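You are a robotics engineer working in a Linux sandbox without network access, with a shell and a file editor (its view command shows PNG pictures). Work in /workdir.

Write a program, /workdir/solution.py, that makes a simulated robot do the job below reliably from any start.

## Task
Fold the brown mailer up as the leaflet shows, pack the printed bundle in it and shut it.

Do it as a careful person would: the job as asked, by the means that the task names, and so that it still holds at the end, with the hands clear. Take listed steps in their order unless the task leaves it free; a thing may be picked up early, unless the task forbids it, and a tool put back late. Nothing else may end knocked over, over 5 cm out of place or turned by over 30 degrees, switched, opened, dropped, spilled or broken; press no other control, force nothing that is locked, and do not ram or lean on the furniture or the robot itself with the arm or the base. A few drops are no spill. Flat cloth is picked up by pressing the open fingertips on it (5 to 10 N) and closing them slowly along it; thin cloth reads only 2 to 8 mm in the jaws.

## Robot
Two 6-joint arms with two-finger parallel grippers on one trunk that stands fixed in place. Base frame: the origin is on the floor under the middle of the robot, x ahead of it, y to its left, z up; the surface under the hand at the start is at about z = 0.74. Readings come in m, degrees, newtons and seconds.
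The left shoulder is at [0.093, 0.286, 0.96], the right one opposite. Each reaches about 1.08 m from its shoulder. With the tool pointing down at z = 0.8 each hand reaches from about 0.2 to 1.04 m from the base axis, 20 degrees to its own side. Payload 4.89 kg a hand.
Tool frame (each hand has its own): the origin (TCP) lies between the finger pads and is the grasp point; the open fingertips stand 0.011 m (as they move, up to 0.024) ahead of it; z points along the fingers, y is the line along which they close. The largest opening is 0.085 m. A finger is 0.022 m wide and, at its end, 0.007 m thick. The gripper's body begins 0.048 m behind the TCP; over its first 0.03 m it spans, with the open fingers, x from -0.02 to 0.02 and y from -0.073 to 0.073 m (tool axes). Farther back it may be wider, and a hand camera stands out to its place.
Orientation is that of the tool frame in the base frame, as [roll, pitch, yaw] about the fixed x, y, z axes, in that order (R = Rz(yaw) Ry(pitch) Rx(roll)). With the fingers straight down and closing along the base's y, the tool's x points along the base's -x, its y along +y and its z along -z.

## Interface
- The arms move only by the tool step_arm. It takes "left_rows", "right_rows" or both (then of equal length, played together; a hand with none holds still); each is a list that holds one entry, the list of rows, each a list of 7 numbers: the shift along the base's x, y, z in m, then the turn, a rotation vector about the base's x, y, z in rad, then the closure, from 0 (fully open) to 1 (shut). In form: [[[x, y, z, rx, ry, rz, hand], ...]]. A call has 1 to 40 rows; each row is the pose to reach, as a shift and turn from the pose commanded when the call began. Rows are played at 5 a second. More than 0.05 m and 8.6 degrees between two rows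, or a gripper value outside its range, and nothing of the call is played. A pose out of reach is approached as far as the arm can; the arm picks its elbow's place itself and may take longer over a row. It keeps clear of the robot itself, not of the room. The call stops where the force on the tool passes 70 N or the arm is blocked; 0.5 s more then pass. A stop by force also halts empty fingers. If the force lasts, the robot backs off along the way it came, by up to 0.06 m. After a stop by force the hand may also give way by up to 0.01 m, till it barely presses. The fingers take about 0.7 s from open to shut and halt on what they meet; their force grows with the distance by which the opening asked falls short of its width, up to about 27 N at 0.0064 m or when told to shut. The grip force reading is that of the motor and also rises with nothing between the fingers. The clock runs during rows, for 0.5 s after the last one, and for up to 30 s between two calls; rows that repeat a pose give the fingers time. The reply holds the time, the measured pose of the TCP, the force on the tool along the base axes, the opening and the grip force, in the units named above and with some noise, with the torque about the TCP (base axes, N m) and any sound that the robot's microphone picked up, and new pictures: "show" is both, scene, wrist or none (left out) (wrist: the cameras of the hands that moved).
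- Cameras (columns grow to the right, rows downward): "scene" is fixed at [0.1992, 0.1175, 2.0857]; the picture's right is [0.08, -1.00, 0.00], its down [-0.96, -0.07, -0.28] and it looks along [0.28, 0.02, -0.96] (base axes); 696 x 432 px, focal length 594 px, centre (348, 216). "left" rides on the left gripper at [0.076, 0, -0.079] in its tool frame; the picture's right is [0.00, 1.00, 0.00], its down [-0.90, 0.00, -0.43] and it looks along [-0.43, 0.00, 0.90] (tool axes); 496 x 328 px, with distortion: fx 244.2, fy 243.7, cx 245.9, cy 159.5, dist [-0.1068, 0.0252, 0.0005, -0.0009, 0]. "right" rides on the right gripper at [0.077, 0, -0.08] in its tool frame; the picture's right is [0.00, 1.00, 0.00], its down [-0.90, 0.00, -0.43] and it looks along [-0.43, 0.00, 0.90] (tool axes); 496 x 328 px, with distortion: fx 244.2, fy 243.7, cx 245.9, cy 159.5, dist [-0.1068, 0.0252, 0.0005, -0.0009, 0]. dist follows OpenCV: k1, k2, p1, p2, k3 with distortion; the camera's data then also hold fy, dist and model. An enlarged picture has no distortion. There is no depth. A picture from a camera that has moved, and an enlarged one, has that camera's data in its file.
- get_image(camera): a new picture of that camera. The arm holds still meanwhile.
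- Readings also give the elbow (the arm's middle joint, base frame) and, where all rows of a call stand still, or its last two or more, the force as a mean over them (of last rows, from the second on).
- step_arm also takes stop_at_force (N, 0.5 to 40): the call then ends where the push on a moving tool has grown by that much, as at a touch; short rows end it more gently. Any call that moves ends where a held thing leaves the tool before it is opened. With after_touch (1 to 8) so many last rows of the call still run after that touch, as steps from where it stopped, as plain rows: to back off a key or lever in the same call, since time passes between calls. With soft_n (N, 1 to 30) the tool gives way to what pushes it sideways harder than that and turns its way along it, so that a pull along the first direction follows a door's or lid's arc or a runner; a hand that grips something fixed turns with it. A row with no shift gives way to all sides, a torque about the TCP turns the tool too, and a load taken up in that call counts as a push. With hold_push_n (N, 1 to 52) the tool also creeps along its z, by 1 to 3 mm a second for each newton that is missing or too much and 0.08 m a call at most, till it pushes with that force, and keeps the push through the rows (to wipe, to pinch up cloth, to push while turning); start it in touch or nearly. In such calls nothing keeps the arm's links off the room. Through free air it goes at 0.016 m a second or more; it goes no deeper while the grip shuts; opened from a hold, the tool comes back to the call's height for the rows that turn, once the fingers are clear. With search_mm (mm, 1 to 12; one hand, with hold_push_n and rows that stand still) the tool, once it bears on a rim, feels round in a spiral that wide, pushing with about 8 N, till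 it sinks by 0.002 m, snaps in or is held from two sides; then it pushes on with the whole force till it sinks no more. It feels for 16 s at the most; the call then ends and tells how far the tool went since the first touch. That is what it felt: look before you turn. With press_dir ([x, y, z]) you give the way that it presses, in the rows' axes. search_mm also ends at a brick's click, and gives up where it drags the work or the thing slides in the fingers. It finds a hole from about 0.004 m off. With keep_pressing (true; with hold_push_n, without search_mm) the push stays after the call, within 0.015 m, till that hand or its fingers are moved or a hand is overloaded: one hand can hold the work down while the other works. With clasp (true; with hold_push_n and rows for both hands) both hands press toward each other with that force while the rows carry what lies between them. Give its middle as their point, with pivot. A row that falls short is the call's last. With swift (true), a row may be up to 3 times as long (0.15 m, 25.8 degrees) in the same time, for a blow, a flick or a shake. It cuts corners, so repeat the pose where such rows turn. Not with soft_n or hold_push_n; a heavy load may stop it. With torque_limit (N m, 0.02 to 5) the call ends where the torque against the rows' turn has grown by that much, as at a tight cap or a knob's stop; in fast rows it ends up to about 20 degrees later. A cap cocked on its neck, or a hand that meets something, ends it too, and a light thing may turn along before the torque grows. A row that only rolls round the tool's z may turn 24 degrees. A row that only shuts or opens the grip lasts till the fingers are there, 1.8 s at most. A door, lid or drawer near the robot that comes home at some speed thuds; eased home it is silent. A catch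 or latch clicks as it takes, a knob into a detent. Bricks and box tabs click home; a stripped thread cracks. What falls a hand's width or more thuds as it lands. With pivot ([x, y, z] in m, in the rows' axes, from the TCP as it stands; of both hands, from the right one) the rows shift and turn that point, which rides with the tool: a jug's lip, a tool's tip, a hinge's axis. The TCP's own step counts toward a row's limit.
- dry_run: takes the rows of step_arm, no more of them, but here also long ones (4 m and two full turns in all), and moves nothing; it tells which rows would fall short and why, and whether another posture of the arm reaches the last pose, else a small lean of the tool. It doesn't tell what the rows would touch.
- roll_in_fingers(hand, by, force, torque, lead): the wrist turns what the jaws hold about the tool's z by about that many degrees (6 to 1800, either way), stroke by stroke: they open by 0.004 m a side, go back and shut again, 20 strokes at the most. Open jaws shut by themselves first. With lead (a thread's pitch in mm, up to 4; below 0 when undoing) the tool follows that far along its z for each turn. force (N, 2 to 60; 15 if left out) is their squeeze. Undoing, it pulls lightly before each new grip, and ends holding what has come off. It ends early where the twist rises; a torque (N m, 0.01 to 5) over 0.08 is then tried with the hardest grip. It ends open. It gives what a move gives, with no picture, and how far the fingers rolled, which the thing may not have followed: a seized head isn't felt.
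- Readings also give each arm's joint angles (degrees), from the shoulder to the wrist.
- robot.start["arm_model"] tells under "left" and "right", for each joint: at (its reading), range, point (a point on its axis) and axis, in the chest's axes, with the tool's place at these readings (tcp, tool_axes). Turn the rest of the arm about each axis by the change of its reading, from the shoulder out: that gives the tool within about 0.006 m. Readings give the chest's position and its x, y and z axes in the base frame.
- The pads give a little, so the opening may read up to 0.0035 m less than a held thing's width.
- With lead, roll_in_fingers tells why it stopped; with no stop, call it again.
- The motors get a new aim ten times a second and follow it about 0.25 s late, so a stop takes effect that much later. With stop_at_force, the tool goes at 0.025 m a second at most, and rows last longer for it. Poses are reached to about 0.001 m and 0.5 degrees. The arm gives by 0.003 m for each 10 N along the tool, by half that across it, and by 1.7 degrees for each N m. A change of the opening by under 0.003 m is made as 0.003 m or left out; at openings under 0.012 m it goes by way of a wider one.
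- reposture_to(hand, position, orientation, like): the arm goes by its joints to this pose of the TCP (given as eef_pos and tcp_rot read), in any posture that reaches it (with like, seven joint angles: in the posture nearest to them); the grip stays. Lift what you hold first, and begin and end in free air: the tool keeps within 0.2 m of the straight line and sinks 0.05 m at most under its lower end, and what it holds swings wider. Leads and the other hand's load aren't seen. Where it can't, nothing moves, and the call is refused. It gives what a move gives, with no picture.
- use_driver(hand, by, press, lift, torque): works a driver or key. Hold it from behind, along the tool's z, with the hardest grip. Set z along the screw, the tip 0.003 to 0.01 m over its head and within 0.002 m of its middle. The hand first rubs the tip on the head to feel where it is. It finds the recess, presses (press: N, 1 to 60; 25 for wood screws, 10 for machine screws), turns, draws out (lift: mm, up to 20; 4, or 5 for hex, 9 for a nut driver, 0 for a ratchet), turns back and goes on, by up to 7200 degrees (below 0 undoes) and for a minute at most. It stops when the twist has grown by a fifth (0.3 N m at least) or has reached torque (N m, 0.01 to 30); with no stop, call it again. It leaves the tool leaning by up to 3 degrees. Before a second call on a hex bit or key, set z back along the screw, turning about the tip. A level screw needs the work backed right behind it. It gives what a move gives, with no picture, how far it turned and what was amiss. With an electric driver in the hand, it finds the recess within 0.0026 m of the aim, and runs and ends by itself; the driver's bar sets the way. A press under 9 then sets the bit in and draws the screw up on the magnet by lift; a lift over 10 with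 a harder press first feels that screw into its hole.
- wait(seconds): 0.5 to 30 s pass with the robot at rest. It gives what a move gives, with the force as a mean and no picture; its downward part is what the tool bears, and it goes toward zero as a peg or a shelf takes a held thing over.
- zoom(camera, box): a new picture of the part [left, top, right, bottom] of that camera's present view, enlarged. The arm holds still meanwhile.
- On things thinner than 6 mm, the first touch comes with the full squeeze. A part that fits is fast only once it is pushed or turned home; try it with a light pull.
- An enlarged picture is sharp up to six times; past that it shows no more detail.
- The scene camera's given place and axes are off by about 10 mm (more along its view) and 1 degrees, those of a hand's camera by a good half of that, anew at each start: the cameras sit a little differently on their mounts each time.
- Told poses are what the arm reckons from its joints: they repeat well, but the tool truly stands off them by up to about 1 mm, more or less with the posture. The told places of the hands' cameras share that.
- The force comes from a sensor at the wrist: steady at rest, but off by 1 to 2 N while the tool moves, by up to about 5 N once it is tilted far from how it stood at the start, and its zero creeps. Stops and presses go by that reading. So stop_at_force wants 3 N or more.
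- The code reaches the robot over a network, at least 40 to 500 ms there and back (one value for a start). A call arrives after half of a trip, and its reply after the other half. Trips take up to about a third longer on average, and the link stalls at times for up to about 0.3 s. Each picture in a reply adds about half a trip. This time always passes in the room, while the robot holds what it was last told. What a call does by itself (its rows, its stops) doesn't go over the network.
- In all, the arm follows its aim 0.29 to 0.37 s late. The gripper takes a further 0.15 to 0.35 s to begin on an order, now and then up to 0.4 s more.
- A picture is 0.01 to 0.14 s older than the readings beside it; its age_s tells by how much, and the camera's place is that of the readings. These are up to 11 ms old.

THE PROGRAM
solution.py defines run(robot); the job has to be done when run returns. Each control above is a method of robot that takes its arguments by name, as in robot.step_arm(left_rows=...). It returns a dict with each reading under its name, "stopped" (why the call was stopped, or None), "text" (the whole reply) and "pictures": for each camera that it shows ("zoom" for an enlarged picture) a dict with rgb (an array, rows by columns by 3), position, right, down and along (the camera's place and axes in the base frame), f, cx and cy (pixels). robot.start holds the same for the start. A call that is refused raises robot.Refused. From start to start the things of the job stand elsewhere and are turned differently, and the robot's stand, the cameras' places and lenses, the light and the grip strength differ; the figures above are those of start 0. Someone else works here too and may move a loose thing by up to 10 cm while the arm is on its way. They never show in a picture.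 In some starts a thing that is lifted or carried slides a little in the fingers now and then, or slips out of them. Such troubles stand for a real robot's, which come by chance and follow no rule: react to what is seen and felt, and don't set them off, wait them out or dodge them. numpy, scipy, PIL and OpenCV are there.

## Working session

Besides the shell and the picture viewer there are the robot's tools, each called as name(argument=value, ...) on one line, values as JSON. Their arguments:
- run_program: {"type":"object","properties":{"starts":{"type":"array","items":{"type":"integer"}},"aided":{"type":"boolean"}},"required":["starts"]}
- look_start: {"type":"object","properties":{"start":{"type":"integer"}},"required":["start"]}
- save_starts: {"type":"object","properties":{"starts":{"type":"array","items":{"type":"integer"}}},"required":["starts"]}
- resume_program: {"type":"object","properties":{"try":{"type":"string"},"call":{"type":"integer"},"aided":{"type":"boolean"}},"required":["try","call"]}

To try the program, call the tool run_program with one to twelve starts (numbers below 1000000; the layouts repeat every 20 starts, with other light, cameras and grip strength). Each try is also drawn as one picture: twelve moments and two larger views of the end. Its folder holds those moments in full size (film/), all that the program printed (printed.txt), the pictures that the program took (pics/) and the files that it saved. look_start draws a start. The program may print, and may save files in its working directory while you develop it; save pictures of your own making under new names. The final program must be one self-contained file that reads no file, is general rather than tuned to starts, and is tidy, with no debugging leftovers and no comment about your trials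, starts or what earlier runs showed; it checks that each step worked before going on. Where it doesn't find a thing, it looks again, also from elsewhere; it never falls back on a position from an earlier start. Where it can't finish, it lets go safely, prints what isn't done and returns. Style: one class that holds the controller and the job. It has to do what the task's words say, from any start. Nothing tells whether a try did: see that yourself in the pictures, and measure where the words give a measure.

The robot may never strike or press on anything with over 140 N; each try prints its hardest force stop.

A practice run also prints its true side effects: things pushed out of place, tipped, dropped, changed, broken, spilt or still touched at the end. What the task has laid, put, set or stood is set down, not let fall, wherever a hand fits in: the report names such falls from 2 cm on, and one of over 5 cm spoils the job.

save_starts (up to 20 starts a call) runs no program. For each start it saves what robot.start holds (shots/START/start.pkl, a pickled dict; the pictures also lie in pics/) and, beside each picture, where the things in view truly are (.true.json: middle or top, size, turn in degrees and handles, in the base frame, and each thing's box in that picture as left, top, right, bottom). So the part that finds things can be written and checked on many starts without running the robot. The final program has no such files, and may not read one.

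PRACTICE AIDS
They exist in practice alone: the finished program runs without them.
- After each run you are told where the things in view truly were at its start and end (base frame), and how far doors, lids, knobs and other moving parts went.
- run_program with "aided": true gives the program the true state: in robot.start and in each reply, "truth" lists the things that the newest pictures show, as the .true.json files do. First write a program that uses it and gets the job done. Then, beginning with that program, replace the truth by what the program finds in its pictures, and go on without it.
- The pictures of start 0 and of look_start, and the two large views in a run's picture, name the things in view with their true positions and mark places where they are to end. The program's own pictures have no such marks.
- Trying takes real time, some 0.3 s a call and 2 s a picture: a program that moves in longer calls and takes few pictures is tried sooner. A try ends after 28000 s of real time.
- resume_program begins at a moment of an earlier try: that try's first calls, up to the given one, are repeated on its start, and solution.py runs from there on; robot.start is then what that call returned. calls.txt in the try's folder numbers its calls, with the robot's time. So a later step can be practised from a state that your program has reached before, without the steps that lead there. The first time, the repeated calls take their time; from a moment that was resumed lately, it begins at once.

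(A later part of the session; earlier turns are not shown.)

```bash
cd /workdir; wc -l src/*.py dev/*.py; cat dev/build.sh
```

```text
   107 src/1head.py
   158 src/2arms.py
   342 src/3eyes.py
   584 src/4job.py
   113 dev/aid.py
    47 dev/dry.py
     6 dev/e1.py
    12 dev/e2.py
     8 dev/e3.py
    14 dev/ed.py
    19 dev/ev.py
    83 dev/fake.py
    23 dev/geom.py
   152 dev/lib.py
    16 dev/mont.py
    34 dev/off.py
    18 dev/pics.py
    11 dev/show.py
   169 dev/st.py
    14 dev/t.py
    22 dev/vis.py
  1952 total
#!/bin/bash
# build.sh            final file
# build.sh eX.py [run call]   with the harness and the experiment's run()
cd /workdir; cat src/1head.py src/2arms.py src/3eyes.py src/4job.py > solution.py
if [ -n "$1" ]; then
  if [ -n "$2" ]; then python3 -c "
import json,glob
print('STATE=',repr(json.load(open(glob.glob('runs/$2*/hist.json')[0]))['$3']))" >> solution.py; else echo "STATE=None" >> solution.py; fi
  echo "AT=${AT:-None}; UPTO=${UPTO:-None}; STEER=${STEER:-True}" >> solution.py; cat dev/aid.py dev/$1 >> solution.py
fi
python3 -m py_compile solution.py
```

```bash
cd /workdir; cat src/1head.py src/2arms.py
```

```text
"""Folds a roll-end mailer up from its flat blank, packs the printed bundle in it and shuts it.

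Lengths are in mm and angles in degrees. The mailer's frame has its origin on the table under the
middle of the mailer's floor, x to the right, y to the back (toward the lid) and z up. One hand
holds the mailer down while the other works; steps are written for the right hand as the worker
and are mirrored for the left. Card springs back, so each panel is over-folded, measured with the
hand cameras and folded again until it rests where it should.
"""
import contextlib
import re

import cv2
import numpy as np
from scipy.ndimage import median_filter
from scipy.spatial.transform import Rotation

HANDS = ('left', 'right')
CAMERAS = ('left', 'right', 'scene')
OPEN = 85.0
TABLE = 740.0
STIFFNESS = 3.0                                 # of an arm along its tool, N per mm
SQUARE = -90.0                                  # the mailer's yaw when its front faces the robot

CARD = 3.0
SIDE_X, EAR_X, WING_X, WALL_Y = 127.2, 123.9, 116.1, 51.3           # creases, from the middle
WALL, STRIP, LID, FLAP = 53.1, 6.7, 99.7, 46.4                      # panels, crease to edge
RIM = WALL + CARD / 2
BUNDLE = (222.0, 44.0, 40.0)
BOARD = (240.0, 90.0, 6.0)


def vec(*values):
    return np.array(values, float)


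def cos_sin(degrees):
    return np.cos(np.radians(degrees)), np.sin(np.radians(degrees))


def turn(axis, degrees):
    return Rotation.from_euler(axis, degrees, degrees=True)


def tool(spin=0.0, lean_x=0.0, lean_y=0.0):
    """Fingers down, closing along x, camera to the front; then spun, and the wrist leant toward +x and +y."""
    return turn('x', -lean_y) * turn('y', lean_x) * turn('z', spin + 90) * turn('y', 180)


def finger_reach(opening):
    """How far the fingertips stand ahead of the TCP."""
    return 24.0 - 57.0 * (1 - np.sqrt(1 - ((opening / 2 - 5.0) / 57.0) ** 2))


def blank_panels():
    """The flat blank: name -> (parent panel, a point on the crease, direction away from it, outline)."""
    def whole(half):
        return half + [(-x, y) for x, y in half[::-1] if x]

    def across(half):
        return [(x, -y) for x, y in half] + half[::-1]

    rim, lid, top = WALL_Y + WALL, WALL_Y + WALL + LID, SIDE_X + WALL
    ear = [(EAR_X, 54.3), (166, 54.3), (170.3, 58.3), (170.3, 86.7), (148, 100.8), (EAR_X, 103)]
    wing = [(WING_X + x, rim + y) for x, y in ((0, 1), (11, 5), (22, 15), (35, 30), (43.4, 47), (43.4, 76), (0, 93))]
    panels = {
        'floor': (None, (0, 0), (0, 0), whole([(SIDE_X, -WALL_Y), (SIDE_X, WALL_Y)])),
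        'front wall': ('floor', (0, -WALL_Y), (0, -1),
                       whole([(0, -94), (7.4, -97), (10.4, -rim), (EAR_X, -rim), (EAR_X, -WALL_Y)])),
        'back wall': ('floor', (0, WALL_Y), (0, 1), whole([(EAR_X, WALL_Y), (EAR_X, rim)])),
        'lid': ('back wall', (0, rim), (0, 1), whole([(WING_X, rim), (WING_X, lid)])),
        'tuck flap': ('lid', (0, lid), (0, 1),
                      whole([(111.4, lid), (111.4, 229), (108.5, 240), (100.5, 247.7), (90, lid + FLAP)]))}
    for hand, side in (('left', -1), ('right', 1)):
        for name, parent, x, outline in (
                ('front ear', 'front wall', EAR_X, [(x, -y) for x, y in ear[::-1]]),
                ('back ear', 'back wall', EAR_X, ear),
                ('outer wall', 'floor', SIDE_X, across([(SIDE_X, 52.3), (top, 52.3)])),
                ('wall top', f'{hand} outer wall', top, across([(top, 48.5), (top + STRIP, 48.5)])),
                ('inner wall', f'{hand} wall top', top + STRIP,
                 across([(top + STRIP, 48.3), (237, 45.5), (237, 9), (239.3, 9)])),
                ('lid wing', 'lid', WING_X, wing)):
            panels[f'{hand} {name}'] = (parent, (side * x, 0), (side, 0), [(side * x, y) for x, y in outline[::side]])
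    return panels


PANELS = blank_panels()
NAMES = list(PANELS)
# What the cameras estimate: the mailer's pose, each crease's angle and each camera's error of mounting.
UNKNOWNS = ['x', 'y', 'z', 'yaw'] + NAMES[1:] + [(camera, k) for camera in CAMERAS for k in range(6)]


class MailerJob:
    """The controller and the job."""

    def __init__(self, robot):
        self.robot = robot
        self.reading = robot.start
        self.aim = {hand: (*self.measured(hand), min(OPEN, self.opening(hand))) for hand in HANDS}
        self.heard = ''
        self.side = 1
        self.carrying = None                    # while the bundle is held, the goal at which it was taken
        self.known = {**dict.fromkeys(UNKNOWNS, 0.0), 'z': TABLE, 'yaw': SQUARE}
        self.bundle = None
        self.board = None
        self.limits = {}
        self.build_model()

    # ------------------------------------------------------------------ readings and poses

    @property
    def worker(self):
        return 'right' if self.side > 0 else 'left'

    @property
    def holder(self):
        return 'left' if self.side > 0 else 'right'

    def measured(self, hand):
        return (vec(*self.reading[f'{hand}_eef_pos']) * 1000,
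                Rotation.from_euler('xyz', self.reading[f'{hand}_tcp_rot'], degrees=True))

    def opening(self, hand):
        return self.reading[f'{hand}_width'] * 1000

    def push(self, hand):
        """The force with which a hand presses down."""
        return self.reading[f'{hand}_contact_force'][2]

    def frame(self, pose=None):
        x, y, yaw = self.pose() if pose is None else pose
        return vec(x, y, self.known['z']), turn('z', yaw)

    def pose(self):
        return vec(self.known['x'], self.known['y'], self.known['yaw'])

    def tip(self, point, rotation, opening=0.0, offset=(0, 0, 0), pose=None):
        """The goal that brings the fingertips' middle, plus an offset in tool axes, to a point of the mailer's frame."""
        origin, axes = self.frame(pose)
        mirror, flip = vec(self.side, 1, 1), vec(1, self.side, 1)
        rotation = axes * Rotation.from_matrix(mirror[:, None] * rotation.as_matrix() * flip)
        reach = vec(0, 0, finger_reach(opening)) + flip * offset
        return origin + axes.apply(mirror * point) - rotation.apply(reach), rotation, opening

    def tip_now(self, hand):
        """Where a hand's fingertips are, in the mailer's frame."""
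        (position, rotation), (origin, axes) = self.measured(hand), self.frame()
        ahead = rotation.apply([0, 0, finger_reach(self.opening(hand))])
        return axes.inv().apply(position + ahead - origin) * (self.side, 1, 1)

    def touch(self, point, rotation, toward=(0, 0, -1), pose=None):
        """The goal at which the shut fingertips, coming in a direction, just touch a point."""
        corner = np.clip(8 * rotation.inv().apply(vec(*toward) / np.linalg.norm(toward)), -1, 1)
        return self.tip(point, rotation, offset=corner * (11, 7, 0), pose=pose)

    def hover(self, point, rotation, opening=0.0):
        """A goal over the mailer that doesn't turn with it."""
        return self.tip(point, rotation, opening, pose=(self.known['x'], self.known['y'], SQUARE))

    def home(self, end=1):
        """Clear of the mailer at the worker's end (1) or the holder's (-1), with all of it in view."""
        return self.hover((200 * end, 10, 200), tool(75 * end, 25 * end))

    def front_view(self):
        return self.hover((190, -30, 170), tool(0, 15))

    def lid_view(self):
        return self.hover((165, 30, 190), tool(0, 25, -15))

    # ------------------------------------------------------------------ moving

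    @staticmethod
    def between(start, goal, share):
        swing = (goal[1] * start[1].inv()).as_rotvec()
        return (start[0] + (goal[0] - start[0]) * share, Rotation.from_rotvec(swing * share) * start[1],
                start[2] + (goal[2] - start[2]) * share)

    def move(self, worker=None, holder=None, step=35, rest=0):
        """Takes each hand through its goal or list of goals, at most `step` mm a row, then rests for some rows."""
        paths = {hand: path if isinstance(path, list) else [path]
                 for hand, path in ((self.worker, worker), (self.holder, holder)) if path is not None}
        rows, now = [], {hand: self.aim[hand] for hand in paths}
        for k in range(max(map(len, paths.values()))):
            goals = {hand: path[min(k, len(path) - 1)] for hand, path in paths.items()}
            count = max(1, *(int(np.ceil(max(np.linalg.norm(goal[0] - now[hand][0]) / step,
                                             np.degrees((goal[1] * now[hand][1].inv()).magnitude()) / 8) - 1e-6))
                             for hand, goal in goals.items()))
            rows += [{hand: self.between(now[hand], goals[hand], (i + 1) / count) for hand in goals}
                     for i in range(count)]
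            now = goals
        self.play(rows + rows[-1:] * rest)

    def play(self, rows):
        """Plays rows, each a goal for one or both hands."""
        while rows:
            batch, before = rows[:40], dict(self.aim)
            lists = {f'{hand}_rows': [[self.row(before[hand], goals[hand]) for goals in batch]] for hand in batch[0]}
            reply = self.note(self.robot.step_arm(show='none', **lists))
            stopped = reply['stopped'] or next((key for key in reply if 'out of reach' in key), None)
            if not stopped:
                self.aim.update(batch[-1])
                rows = rows[40:]
                continue
            row = re.search(r'row (\d+)', stopped)
            rows = [{**before, **goals} for goals in rows[int(row.group(1)) - 1 if row else 0:]]
            self.aim = {hand: (*self.measured(hand), rows[0][hand][2]) for hand in HANDS}
            if self.carrying or 'left the tool' not in stopped:
                raise RuntimeError(f'an arm was stopped ({stopped})')
            # Card that slid out from between the fingers is no fault. The stop has eased both hands.
            rows.insert(0, {hand: self.between(self.aim[hand], rows[0][hand], 0.5) for hand in HANDS})

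    @staticmethod
    def row(start, goal):
        return [*map(float, (goal[0] - start[0]) / 1000), *map(float, (goal[1] * start[1].inv()).as_rotvec()),
                float(np.clip(1 - goal[2] / OPEN, 0, 1))]

    def note(self, reply):
        self.reading = reply
        self.heard += ' '.join(re.findall(r'heard: .*', reply['text']))
        return reply

    def wait(self, seconds):
        self.note(self.robot.wait(seconds=seconds))

    def raised(self, hand, by):
        position, rotation, opening = self.aim[hand]
        return position + (0, 0, by), rotation, opening

    def hold(self, point, rotation, newtons=33, ranges=None):
        """Holds the mailer down at a point, and checks before and after that it still lies there."""
        self.move(holder=self.touch(vec(*point) + (0, 0, 85), rotation), rest=1)
        if self.look(ranges) > 20:
            raise RuntimeError('the mailer has been moved')
        self.press(point, rotation, newtons)
        if self.look(ranges) > 10:
            raise RuntimeError('the mailer has been moved')

    def press(self, point, rotation, newtons, approach=()):
        """Presses the holder's fingertips on a point of the mailer."""
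        self.move(holder=[*approach, self.touch(vec(*point) + (0, 0, 8), rotation)], step=20)
        depth, free = 0, self.push(self.holder)
        for _ in range(4):
            depth += (newtons - self.push(self.holder) + free) / STIFFNESS
            self.move(holder=self.touch(vec(*point) - (0, 0, depth), rotation), step=4)
            if free > 8 or self.push(self.holder) < free + 4:
                raise RuntimeError('the holding hand did not land on the mailer as expected')
            if abs(self.push(self.holder) - free - newtons) < 4:
                break

    def release(self):
        """Lifts the holder off the mailer and takes it home."""
        self.move(holder=[self.raised(self.holder, 125 - self.tip_now(self.holder)[2]), self.home(-1)], rest=1)

    def retreat(self):
        """Sets down what is carried, lets go, and draws both hands back along their fingers and home."""
        if self.carrying:
            self.set_down()
        for role, hand, end in (('worker', self.worker, 1), ('holder', self.holder, -1)):
            (position, rotation), home = self.measured(hand), self.home(end)
            if np.linalg.norm(position - home[0]) > 30:
                opening = self.opening(hand)
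                opening = min(OPEN, opening + 12) if opening > 1.5 else 0.0
                back = position - rotation.apply([0, 0, 45])
                above = vec(*back[:2], max(back[2], self.known['z'] + 230))
                self.move(**{role: (position, rotation, opening)}, rest=3)
                self.move(**{role: [(back, rotation, opening), (above, rotation, opening), home]}, step=20, rest=1)
```

```bash
cd /workdir; cat src/3eyes.py
```

```text
    # ------------------------------------------------------------------ pictures

    def picture(self, camera, raw=None):
        """A picture as brightness and brownness, with the hands as balls that may hide things."""
        raw = raw or self.robot.get_image(camera=camera)['pictures'][camera]
        rgb = raw['rgb'].astype(np.float32)
        smooth = np.log(cv2.GaussianBlur(rgb, (0, 0), 0.8) + 8)
        bright = np.log(cv2.GaussianBlur(rgb.mean(2), (0, 0), 0.5) + 8)
        brown = smooth[..., 0] - smooth[..., 2]
        brown = (brown - np.median(brown[bright > np.percentile(bright, 35)])) / 0.35
        balls = []
        for hand in HANDS:
            (position, rotation), half = self.measured(hand), self.opening(hand) / 2
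            ahead = finger_reach(2 * half)
            parts = [(0, 0, z, 50) for z in range(-120, -300, -50)] + [(0, 0, -70, 40)]
            parts += [(0, k * y, z, radius) for k in (-1, 1) for y, z, radius in (
                (half + 2, ahead - 7, 14), (half + 3, ahead - 22, 15), (half + 7, ahead - 40, 17),
                (half + 17, ahead - 54, 18), (half / 2 + 34, -45, 18), (half / 4 + 46, -62, 20))]
            if hand != camera:
                parts.append((76, 0, -90, 30))
                parts += [(x, 0, ahead, 33) for x in range(-100, 101, 25) if self.carrying and hand == self.worker]
            balls += [(*(position + rotation.apply(part[:3])), part[3]) for part in parts]
        return {**raw, 'camera': camera, 'layers': np.dstack([bright, brown]).astype(np.float32), 'balls': vec(*balls)}

    def viewpoint(self, picture):
        """The camera's true place and its axes, as rows."""
        error = vec(*(self.known[picture['camera'], k] for k in range(6)))
        axes = vec(picture['right'], picture['down'], picture['along'])
        return (vec(*picture['position']) * 1000 + error[:3] @ axes,
                cv2.Rodrigues(np.radians(error[3:]))[0].T @ axes)

    def read_at(self, picture, points):
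        """Brightness and brownness at a table of points in the base frame; NaN outside the picture."""
        place, axes = self.viewpoint(picture)
        local = (points - place) @ axes.T
        depth = np.maximum(local[..., 2], 1e-3)
        x, y = np.clip(local[..., 0] / depth, -1.6, 1.6), np.clip(local[..., 1] / depth, -1.6, 1.6)
        k1, k2, p1, p2, k3 = picture.get('dist', np.zeros(5))
        square = x * x + y * y
        gain = 1 + square * (k1 + square * (k2 + square * k3))
        u = picture['cx'] + picture['f'] * (x * gain + 2 * p1 * x * y + p2 * (square + 2 * x * x))
        v = picture['cy'] + picture.get('fy', picture['f']) * (y * gain + p1 * (square + 2 * y * y) + 2 * p2 * x * y)
        return cv2.remap(picture['layers'], (u - 0.5).astype(np.float32), (v - 0.5).astype(np.float32),
                         cv2.INTER_LINEAR, borderMode=cv2.BORDER_CONSTANT, borderValue=(np.nan, np.nan))

    def behind_hands(self, picture, points):
        place = self.viewpoint(picture)[0]
        rays, middles = points - place, picture['balls'][:, :3] - place
        distance = np.linalg.norm(rays, axis=-1, keepdims=True)
        along = np.clip(rays / distance @ middles.T, 0, distance)
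        apart = (middles ** 2).sum(1) - 2 * along * (rays / distance @ middles.T) + along ** 2
        return (apart < picture['balls'][:, 3] ** 2).any(-1)

    def plan_view(self, picture, xs, ys, height):
        """A picture redrawn on a level plane, rows along the base's x; NaN where it shows nothing."""
        points = np.stack(np.meshgrid(xs, ys, [self.known['z'] + height], indexing='ij'), -1)[:, :, 0]
        view = self.read_at(picture, points)
        view[self.behind_hands(picture, points)] = np.nan
        if self.limits.get(1):
            view[points[..., 0] > self.limits[1][0] + self.limits[1][1] * points[..., 1]] = np.nan
        return view

    def search(self, pictures, score, points, weights, middle, reach, yaws, cell):
        """The best poses (x, y, yaw, mean score) of weighted points, on a grid round a middle, best first."""
        steps, margin = int(reach / cell), int(np.linalg.norm(points[:, :2], axis=1).max() / cell) + 2
        span = np.arange(-steps - margin, steps + margin + 1) * cell
        heights, maps = np.round(points[:, 2] / cell / 3) * cell * 3, {}
        for height in set(heights):
            views = [score(self.plan_view(picture, middle[0] + span, middle[1] + span,
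                                          points[heights == height, 2].mean())) for picture in pictures]
            maps[height] = np.nansum(views, 0) / np.maximum(np.isfinite(views).sum(0), 1)
        found, size = [], 2 * steps + 1
        for yaw in yaws:
            cells = np.round(turn('z', yaw).apply(points)[:, :2] / cell).astype(int) + margin
            total = sum(weight * maps[height][i:i + size, j:j + size]
                        for (i, j), height, weight in zip(cells, heights, weights)) / np.abs(weights).sum()
            i, j = np.unravel_index(total.argmax(), total.shape)
            found.append((middle[0] + (i - steps) * cell, middle[1] + (j - steps) * cell, yaw, total[i, j]))
        return sorted(found, key=lambda pose: -pose[3])

    # ------------------------------------------------------------------ the mailer's model

    def build_model(self):
        """Draws the blank's panels into a map and sets points along their edges."""
        self.panel_map = np.full((1100, 1100), 255, np.uint8)
        self.moves_with = np.eye(len(NAMES), dtype=bool)
        marks = []
        for index, (parent, _, _, outline) in enumerate(PANELS.values()):
            cv2.fillPoly(self.panel_map, [np.round(vec(*outline) * 2 + 550).astype(np.int32)], index)
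            if parent:
                self.moves_with[index] |= self.moves_with[NAMES.index(parent)]
            for start, end in zip(vec(*outline), np.roll(outline, -1, 0)):
                length = np.linalg.norm(end - start)
                along, count = (end - start) / length, int(length / 6)
                marks += [(*(start + (end - start) * (k + 0.5) / count), 0, *along, 0, along[1], -along[0], 0, index)
                          for k in range(count)]
        marks = vec(*marks)
        self.marks, self.owner = marks[:, :9].reshape(-1, 3, 3), marks[:, 9].astype(int)
        self.is_cut = self.panel_at(self.marks[:, 0] + self.marks[:, 2] * 0.9) == 255

    def panel_at(self, flat):
        column, row = (np.clip(flat[..., k] * 2 + 550.5, 0, 1099).astype(int) for k in (0, 1))
        return self.panel_map[row, column]

    def panel_frames(self):
        """Each panel's turn and shift from the flat blank into the base frame."""
        origin, axes = self.frame()
        turns, shifts = [axes.as_matrix()], [origin + (0, 0, CARD / 2)]
        for name in NAMES[1:]:
            parent, (x, y), (out_x, out_y), _ = PANELS[name]
            fold = cv2.Rodrigues(vec(out_y, -out_x, 0) * np.radians(self.known[name]))[0]
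            parent = NAMES.index(parent)
            turns.append(turns[parent] @ fold)
            shifts.append(shifts[parent] + turns[parent] @ (vec(x, y, 0) - fold @ (x, y, 0)))
        return np.array(turns), np.array(shifts)

    def card_depth(self, place, points, frames, skip):
        """How far behind each point its line of sight meets a panel other than `skip`."""
        turns, shifts = frames
        distance = np.linalg.norm(points - place, axis=1)
        rays = np.einsum('pji,nj->npi', turns, (points - place) / distance[:, None])
        start = np.einsum('pji,pj->pi', turns, place - shifts)
        depth = -start[:, 2] / (rays[..., 2] + 1e-9)
        panels = np.arange(len(turns))
        met = (self.panel_at(start + depth[..., None] * rays) == panels) & (depth > 0) & (panels != skip[:, None])
        return np.where(met, depth, np.inf).min(1) - distance

    def edges(self, picture, reach, only=None):
        """The mailer's edges that a picture should show, and how well it shows each at offsets across it.

        Returns each edge point's panel, its motion in pixels by each unknown, and its match (0 to 1)
        at each half pixel within `reach`.
        """
        frames, (place, axes) = self.panel_frames(), self.viewpoint(picture)
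        chosen = slice(None) if only is None else only[self.owner]
        owner, turns = self.owner[chosen], frames[0][self.owner[chosen]]
        points, along, outward = np.einsum('nij,nkj->kni', turns, self.marks[chosen])
        points = points + frames[1][owner]
        distance = np.linalg.norm(points - place, axis=1)
        across = np.cross(along, points - place) / distance[:, None]
        slant = np.linalg.norm(across, axis=1)
        across *= (np.where((across * outward).sum(1) < 0, -1, 1) / np.maximum(slant, 1e-6))[:, None]
        pixel = np.hypot((points - place) @ axes[2] / picture['f'], 0.5)
        half = CARD / 2 * np.abs((across * turns[:, :, 2]).sum(1))
        dark = self.is_cut[chosen] & ((outward * (points - place)).sum(1) < 0) & (half > 0.55 * pixel)
        beyond = self.card_depth(place, points + across * (half + 2.5)[:, None], frames, owner)
        within = self.card_depth(place, points - across * (half + 1)[:, None], frames, owner)
        seen = ((beyond > np.where(self.is_cut[chosen], 6, 25)) & (within > -2) & (slant > 0.35) & ~self.behind_hands(picture, points)
                & np.isfinite(self.read_at(picture, points[None])[0, :, 0]))
        if not seen.any():
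            return owner[seen], np.zeros((0, len(UNKNOWNS))), np.zeros((0, 4 * reach + 1))
        owner, points, along, across, pixel, half, dark, on_table = (
            values[seen] for values in (owner, points, along, across, pixel, half, dark, np.isinf(beyond)))

        offsets = np.arange(-2 * reach - 10, 2 * reach + 11) / 2 * pixel[:, None] + np.where(dark, 0, half)[:, None]
        line = points[:, None] + offsets[..., None] * across[:, None]
        bright, brown = np.moveaxis(np.mean([self.read_at(picture, line + k * along[:, None]) for k in (-2, 0, 2)], 0), 2, 0)

        def at(layer, pixels):
            index = np.arange(10, 4 * reach + 11) + np.clip(np.round(2 * np.ones(len(layer)) * pixels), -10, 10)[:, None]
            return np.take_along_axis(layer, index.astype(int), 1)

        flank = half / pixel + 1
        groove = np.tanh(np.maximum(np.minimum(at(bright, flank), at(bright, -flank)) - at(bright, 0), 0) / 0.4)
        step = np.tanh(np.abs(at(bright, 1) - at(bright, -1)) / 0.4)
        colour = np.tanh(np.maximum(at(brown, -2) - at(brown, 2), 0) / 0.7)
        match = np.where(dark[:, None], groove, step)
        match = np.nan_to_num(np.where(on_table[:, None], (match + colour) / 2, match))

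        motion = np.zeros((len(points), len(UNKNOWNS)))
        motion[:, :3] = across
        motion[:, 3] = np.radians(np.cross(points - frames[1][0], across)[:, 2])
        for index, (_, (x, y), (out_x, out_y), _) in enumerate(list(PANELS.values())[1:], 1):
            lever = points - frames[0][index] @ (x, y, 0) - frames[1][index]
            motion[:, 3 + index] = (np.radians(np.cross(lever, across) @ (frames[0][index] @ (out_y, -out_x, 0)))
                                    * self.moves_with[owner, index])
        first = UNKNOWNS.index((picture['camera'], 0))
        motion[:, first:first + 6] = -np.hstack([across @ axes.T, np.radians(np.cross(points - place, across) @ axes.T)])
        return owner, motion / pixel[:, None], match

    def vote(self, pictures, reach, only=None):
        """The shift and turn of the mailer, up to `reach` mm, that most of its edges agree on."""
        _, motion, match = map(np.concatenate, zip(*(self.edges(picture, 30, only) for picture in pictures)))
        match = cv2.blur(match, (3, 1)) if len(match) else match
        shifts = np.arange(-reach, reach + 1)
        grid = np.stack(np.meshgrid(shifts, shifts, np.arange(-reach, reach + 1) / 3), -1).reshape(-1, 3)
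        total = np.zeros(len(grid))
        for gain, row in zip(motion[:, [0, 1, 3]], match):
            total += np.interp(grid @ gain, np.arange(-60, 61) / 2, row, 0, 0)
        return grid[(total - 1e-3 * np.abs(grid).sum(1)).argmax()]

    def shift_pose(self, change):
        self.known.update(zip(('x', 'y', 'yaw'), self.pose() + change))

    def scan(self, pictures, name, angles):
        """Sets a crease to the one of these angles at which its panels fit the pictures best; returns how well."""
        only, totals = self.moves_with[:, NAMES.index(name)], []
        for angle in angles:
            self.known[name] = angle
            totals.append(sum((self.edges(picture, 1, only)[2].max(1) - 0.25).sum() for picture in pictures))
        self.known[name] = float(angles[np.argmax(totals)])
        return max(totals)

    def refine(self, pictures, spread, windows=(3, 2, 2), shifts=None):
        """Fits the unknowns in `spread` (name -> how far it may be off) to the edges nearby."""
        spread = vec(*(spread.get(name, 0) for name in UNKNOWNS))
        moved = np.zeros(len(UNKNOWNS))
        for window in windows:
            motions, misses, weights = [], [], []
            for picture, shift in zip(pictures, shifts or [np.zeros(3)] * len(pictures)):
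                reach = 30 if shifts else window + 1
                _, motion, match = self.edges(picture, reach)
                offsets = np.arange(-2 * reach, 2 * reach + 1) / 2
                match = match * (np.abs(offsets - (motion[:, [0, 1, 3]] @ shift)[:, None]) <= window)
                near = (np.abs(offsets - offsets[match.argmax(1), None]) <= 1.5) * match ** 4
                motions.append(motion * spread)
                misses.append(near @ offsets / (near.sum(1) + 1e-9))
                weights.append(match.max(1) ** 2)
            motion, miss, weight = map(np.concatenate, (motions, misses, weights))
            change, trust, shifts = np.zeros(len(UNKNOWNS)), weight, None
            for _ in range(6):
                change = np.linalg.solve((motion.T * trust) @ motion + np.eye(len(change)), motion.T @ (trust * miss) - moved)
                trust = weight / (1 + ((miss - motion @ change) / 0.7) ** 2)
            moved += change
            for name, value in zip(UNKNOWNS, change * spread):
                self.known[name] += value

    def agreement(self, pictures, name='floor'):
        """The share of the edge points of a panel, and of those that hang on it, that the pictures bear out."""
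        only = self.moves_with[:, NAMES.index(name)]
        match = np.concatenate([self.edges(picture, 1, only)[2].max(1) for picture in pictures])
        return (match > 0.3).sum() / (len(match) + 3)

    def fit(self, pictures, ranges):
        """Fits the pose, the creases in `ranges` (name -> lowest and highest angle) and, loosely, all folded ones."""
        steady = ~self.moves_with[:, [NAMES.index(name) for name in ranges]].any(1)
        self.shift_pose(self.vote(pictures, 12, steady))
        for name, (low, high) in ranges.items():
            self.scan(pictures, name, np.arange(low, high + 0.1, 1.0 if name == 'back wall' else 2.0))
        spread = {name: 3.0 if name in ranges or abs(self.known[name]) > 10 else 0.0 for name in NAMES[1:]}
        self.refine(pictures, {**spread, 'lid': 2.0 * (self.known['back wall'] > 10), 'x': 5, 'y': 5, 'yaw': 3})
        return self.agreement(pictures)

    def candidates(self, pictures, middle, reach, yaws):
        """Poses at which the mailer, folded as it is, covers brown with bare table round it."""
        (origin, axes), (turns, shifts) = self.frame(), self.panel_frames()
        flat = np.stack(np.meshgrid(np.arange(-270, 271, 15.0), np.arange(-132, 290, 15.0), [0]), -1).reshape(-1, 3)
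        panel = self.panel_at(flat)
        card = np.einsum('nij,nj->ni', turns[panel[panel < 255]], flat[panel < 255]) + shifts[panel[panel < 255]]
        card = axes.inv().apply(card - origin)
        apart = np.linalg.norm(flat[:, None, :2] - card[:, :2], axis=2).min(1)
        table = flat[(apart > 14) & (apart < 40)]
        weights = np.r_[np.full(len(card), 1 / len(card)), np.full(len(table), -1 / len(table))]
        return self.search(pictures, lambda view: np.clip(4 * view[..., 1] - 2, -1, 1), np.vstack([card, table]),
                           weights, middle, reach, yaws, 5)

    def look(self, ranges=None, anywhere=False):
        """Measures where the mailer is, and the creases in `ranges`; returns how far it has moved."""
        ranges, before, start = ranges or {}, dict(self.known), self.pose()
        pictures = [self.picture(hand) for hand in HANDS if not self.carrying or hand == self.holder]
        if anywhere or self.fit(pictures, ranges) < 0.6:
            self.known = dict(before)
            x, y, yaw, _ = self.candidates(pictures, start, 130, start[2] + np.arange(-30, 31, 2))[0]
            self.known.update(x=x, y=y, yaw=yaw)
            if self.fit(pictures, ranges) < 0.6:
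                self.known = before
                raise RuntimeError('the mailer is not to be seen where it was')
        change = self.pose() - start
        return np.linalg.norm(change * (1, 1, 2))

    def find_again(self, ranges):
        """Looks for the mailer from one place after another."""
        for (x, y, z), spin, lean in (((200, 10, 200), 75, 25), ((190, -40, 280), 0, 10), ((170, 60, 330), -40, 0)):
            self.move(self.hover((x, y, z), tool(spin, lean)), self.hover((-x, y, z), tool(-spin, -lean)), rest=1)
            with contextlib.suppress(RuntimeError):
                self.look(ranges, anywhere=True)
                self.move(self.home(), self.home(-1), rest=1)
                return
        raise RuntimeError('the mailer could not be found')

    # ------------------------------------------------------------------ the scene

    def survey(self):
        """Finds the blank, learns from it how the cameras sit, and finds what stands round it."""
        pictures = [self.picture(camera, self.robot.start['pictures'][camera]) for camera in CAMERAS]
        x, y, yaw, _ = self.candidates(pictures, (500, 0), 500, np.arange(-180, 180, 4))[0]
        self.known.update(x=x, y=y, yaw=yaw)
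        pictures = []
        for (x, y, z), spin, lean in (((150, 130, 300), 0, 0), ((140, -30, 280), 0, 0), ((160, 50, 260), -55, 0),
                                      ((190, -20, 170), 0, 15), ((190, 50, 190), 75, 28)):
            self.move(self.hover((x, y, z), tool(spin, lean)), self.hover((-x, y, z), tool(-spin, -lean)), rest=1)
            pictures += [self.picture(hand) for hand in HANDS]
        self.calibrate(pictures)
        if self.agreement(pictures) < 0.6:
            raise RuntimeError('the blank is not to be seen clearly')
        self.limits = {way: self.border(pictures, way) for way in (-1, 1)}
        self.bundle = self.board = self.label_pose(pictures, [BOARD[2] + BUNDLE[2]], self.pose(), 650)

    def calibrate(self, pictures):
        x, y, yaw, _ = self.candidates(pictures, self.pose(), 150, self.known['yaw'] + np.arange(-24, 25, 2))[0]
        self.known.update(x=x, y=y, yaw=yaw)
        spread = {(hand, k): 6 if k < 3 else 1 for hand in HANDS for k in range(6)}
        self.refine(pictures, {**spread, 'x': 20, 'y': 20, 'yaw': 5}, (4, 4, 3, 2, 2),
                    [self.vote([picture], 18) for picture in pictures])

    def border(self, pictures, way):
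        """The nearest long line across the table before (-1) or behind (1) the mailer: its x at y = 0 and its slope."""
        xs, ys = self.known['x'] + way * np.arange(-150, 600, 2.0), np.arange(-320, 321, 8.0)
        views = np.array([self.plan_view(picture, xs, self.known['y'] + ys, 0) for picture in pictures])
        steps = np.tanh((views[:, 4:, :, 0] - views[:, :-4, :, 0]) * way / 0.3)
        steps[~(views[:, :-4, :, 1] < 0.4)] = np.nan
        steps = np.nansum(steps, 0) * way / np.maximum(np.isfinite(steps).sum(0), 1)
        steps -= median_filter(steps, (15, 1))
        rows, slopes = np.arange(85, 295), np.arange(-0.45, 0.451, 0.01) / (1 if way > 0 else 4)
        shear = np.round(way * slopes[:, None] * ys / 2).astype(int)
        score = np.abs(steps[rows[:, None, None] + shear, np.arange(len(ys))].mean(2))
        if score.max() < 0.14:
            return None
        first = np.argmax(score.max(1) > 0.14)
        row, slope = np.unravel_index(score[first:first + 20].argmax(), (20, len(slopes)))
        return xs[rows[first + row] + 2] - slopes[slope] * self.known['y'], slopes[slope]

    def label_pose(self, pictures, heights, middle, reach):
        """The bundle's (x, y, yaw, top's height, score), from the two orange fields on its top."""
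        def orange(view):
            return np.tanh(view[..., 1] / 4) * 2 - 0.5

        def fields(gap, height):
            rim = [(side * x, y * 18, 0, y) for side in (-1, 1) for x in np.linspace(24, 86, 8) for y in (-1, 1)]
            rim = vec(*rim, *((side * x, y, side * out, 0) for side in (-1, 1) for x, out in ((96, 1), (14.5, -1))
                              for y in np.linspace(-9, 9, 5)))
            inside, outside = list(rim[:, :2] - gap * rim[:, 2:]), list(rim[:, :2] + gap * rim[:, 2:])
            return (np.c_[inside + outside, np.full(len(inside + outside), height)],
                    np.r_[np.ones(len(inside)), -np.ones(len(outside))])

        fits = []
        for height in heights:
            rough = self.search(pictures, orange, *fields(7, height), middle, reach, np.arange(0, 180, 3), 4)[0]
            fine = self.search(pictures, orange, *fields(1.5, height), rough, 10, rough[2] + np.arange(-4, 4.1, 0.5), 0.7)[0]
            fits.append((*fine[:3], height, fine[3]))
        return max(fits, key=lambda fit: fit[4])
```

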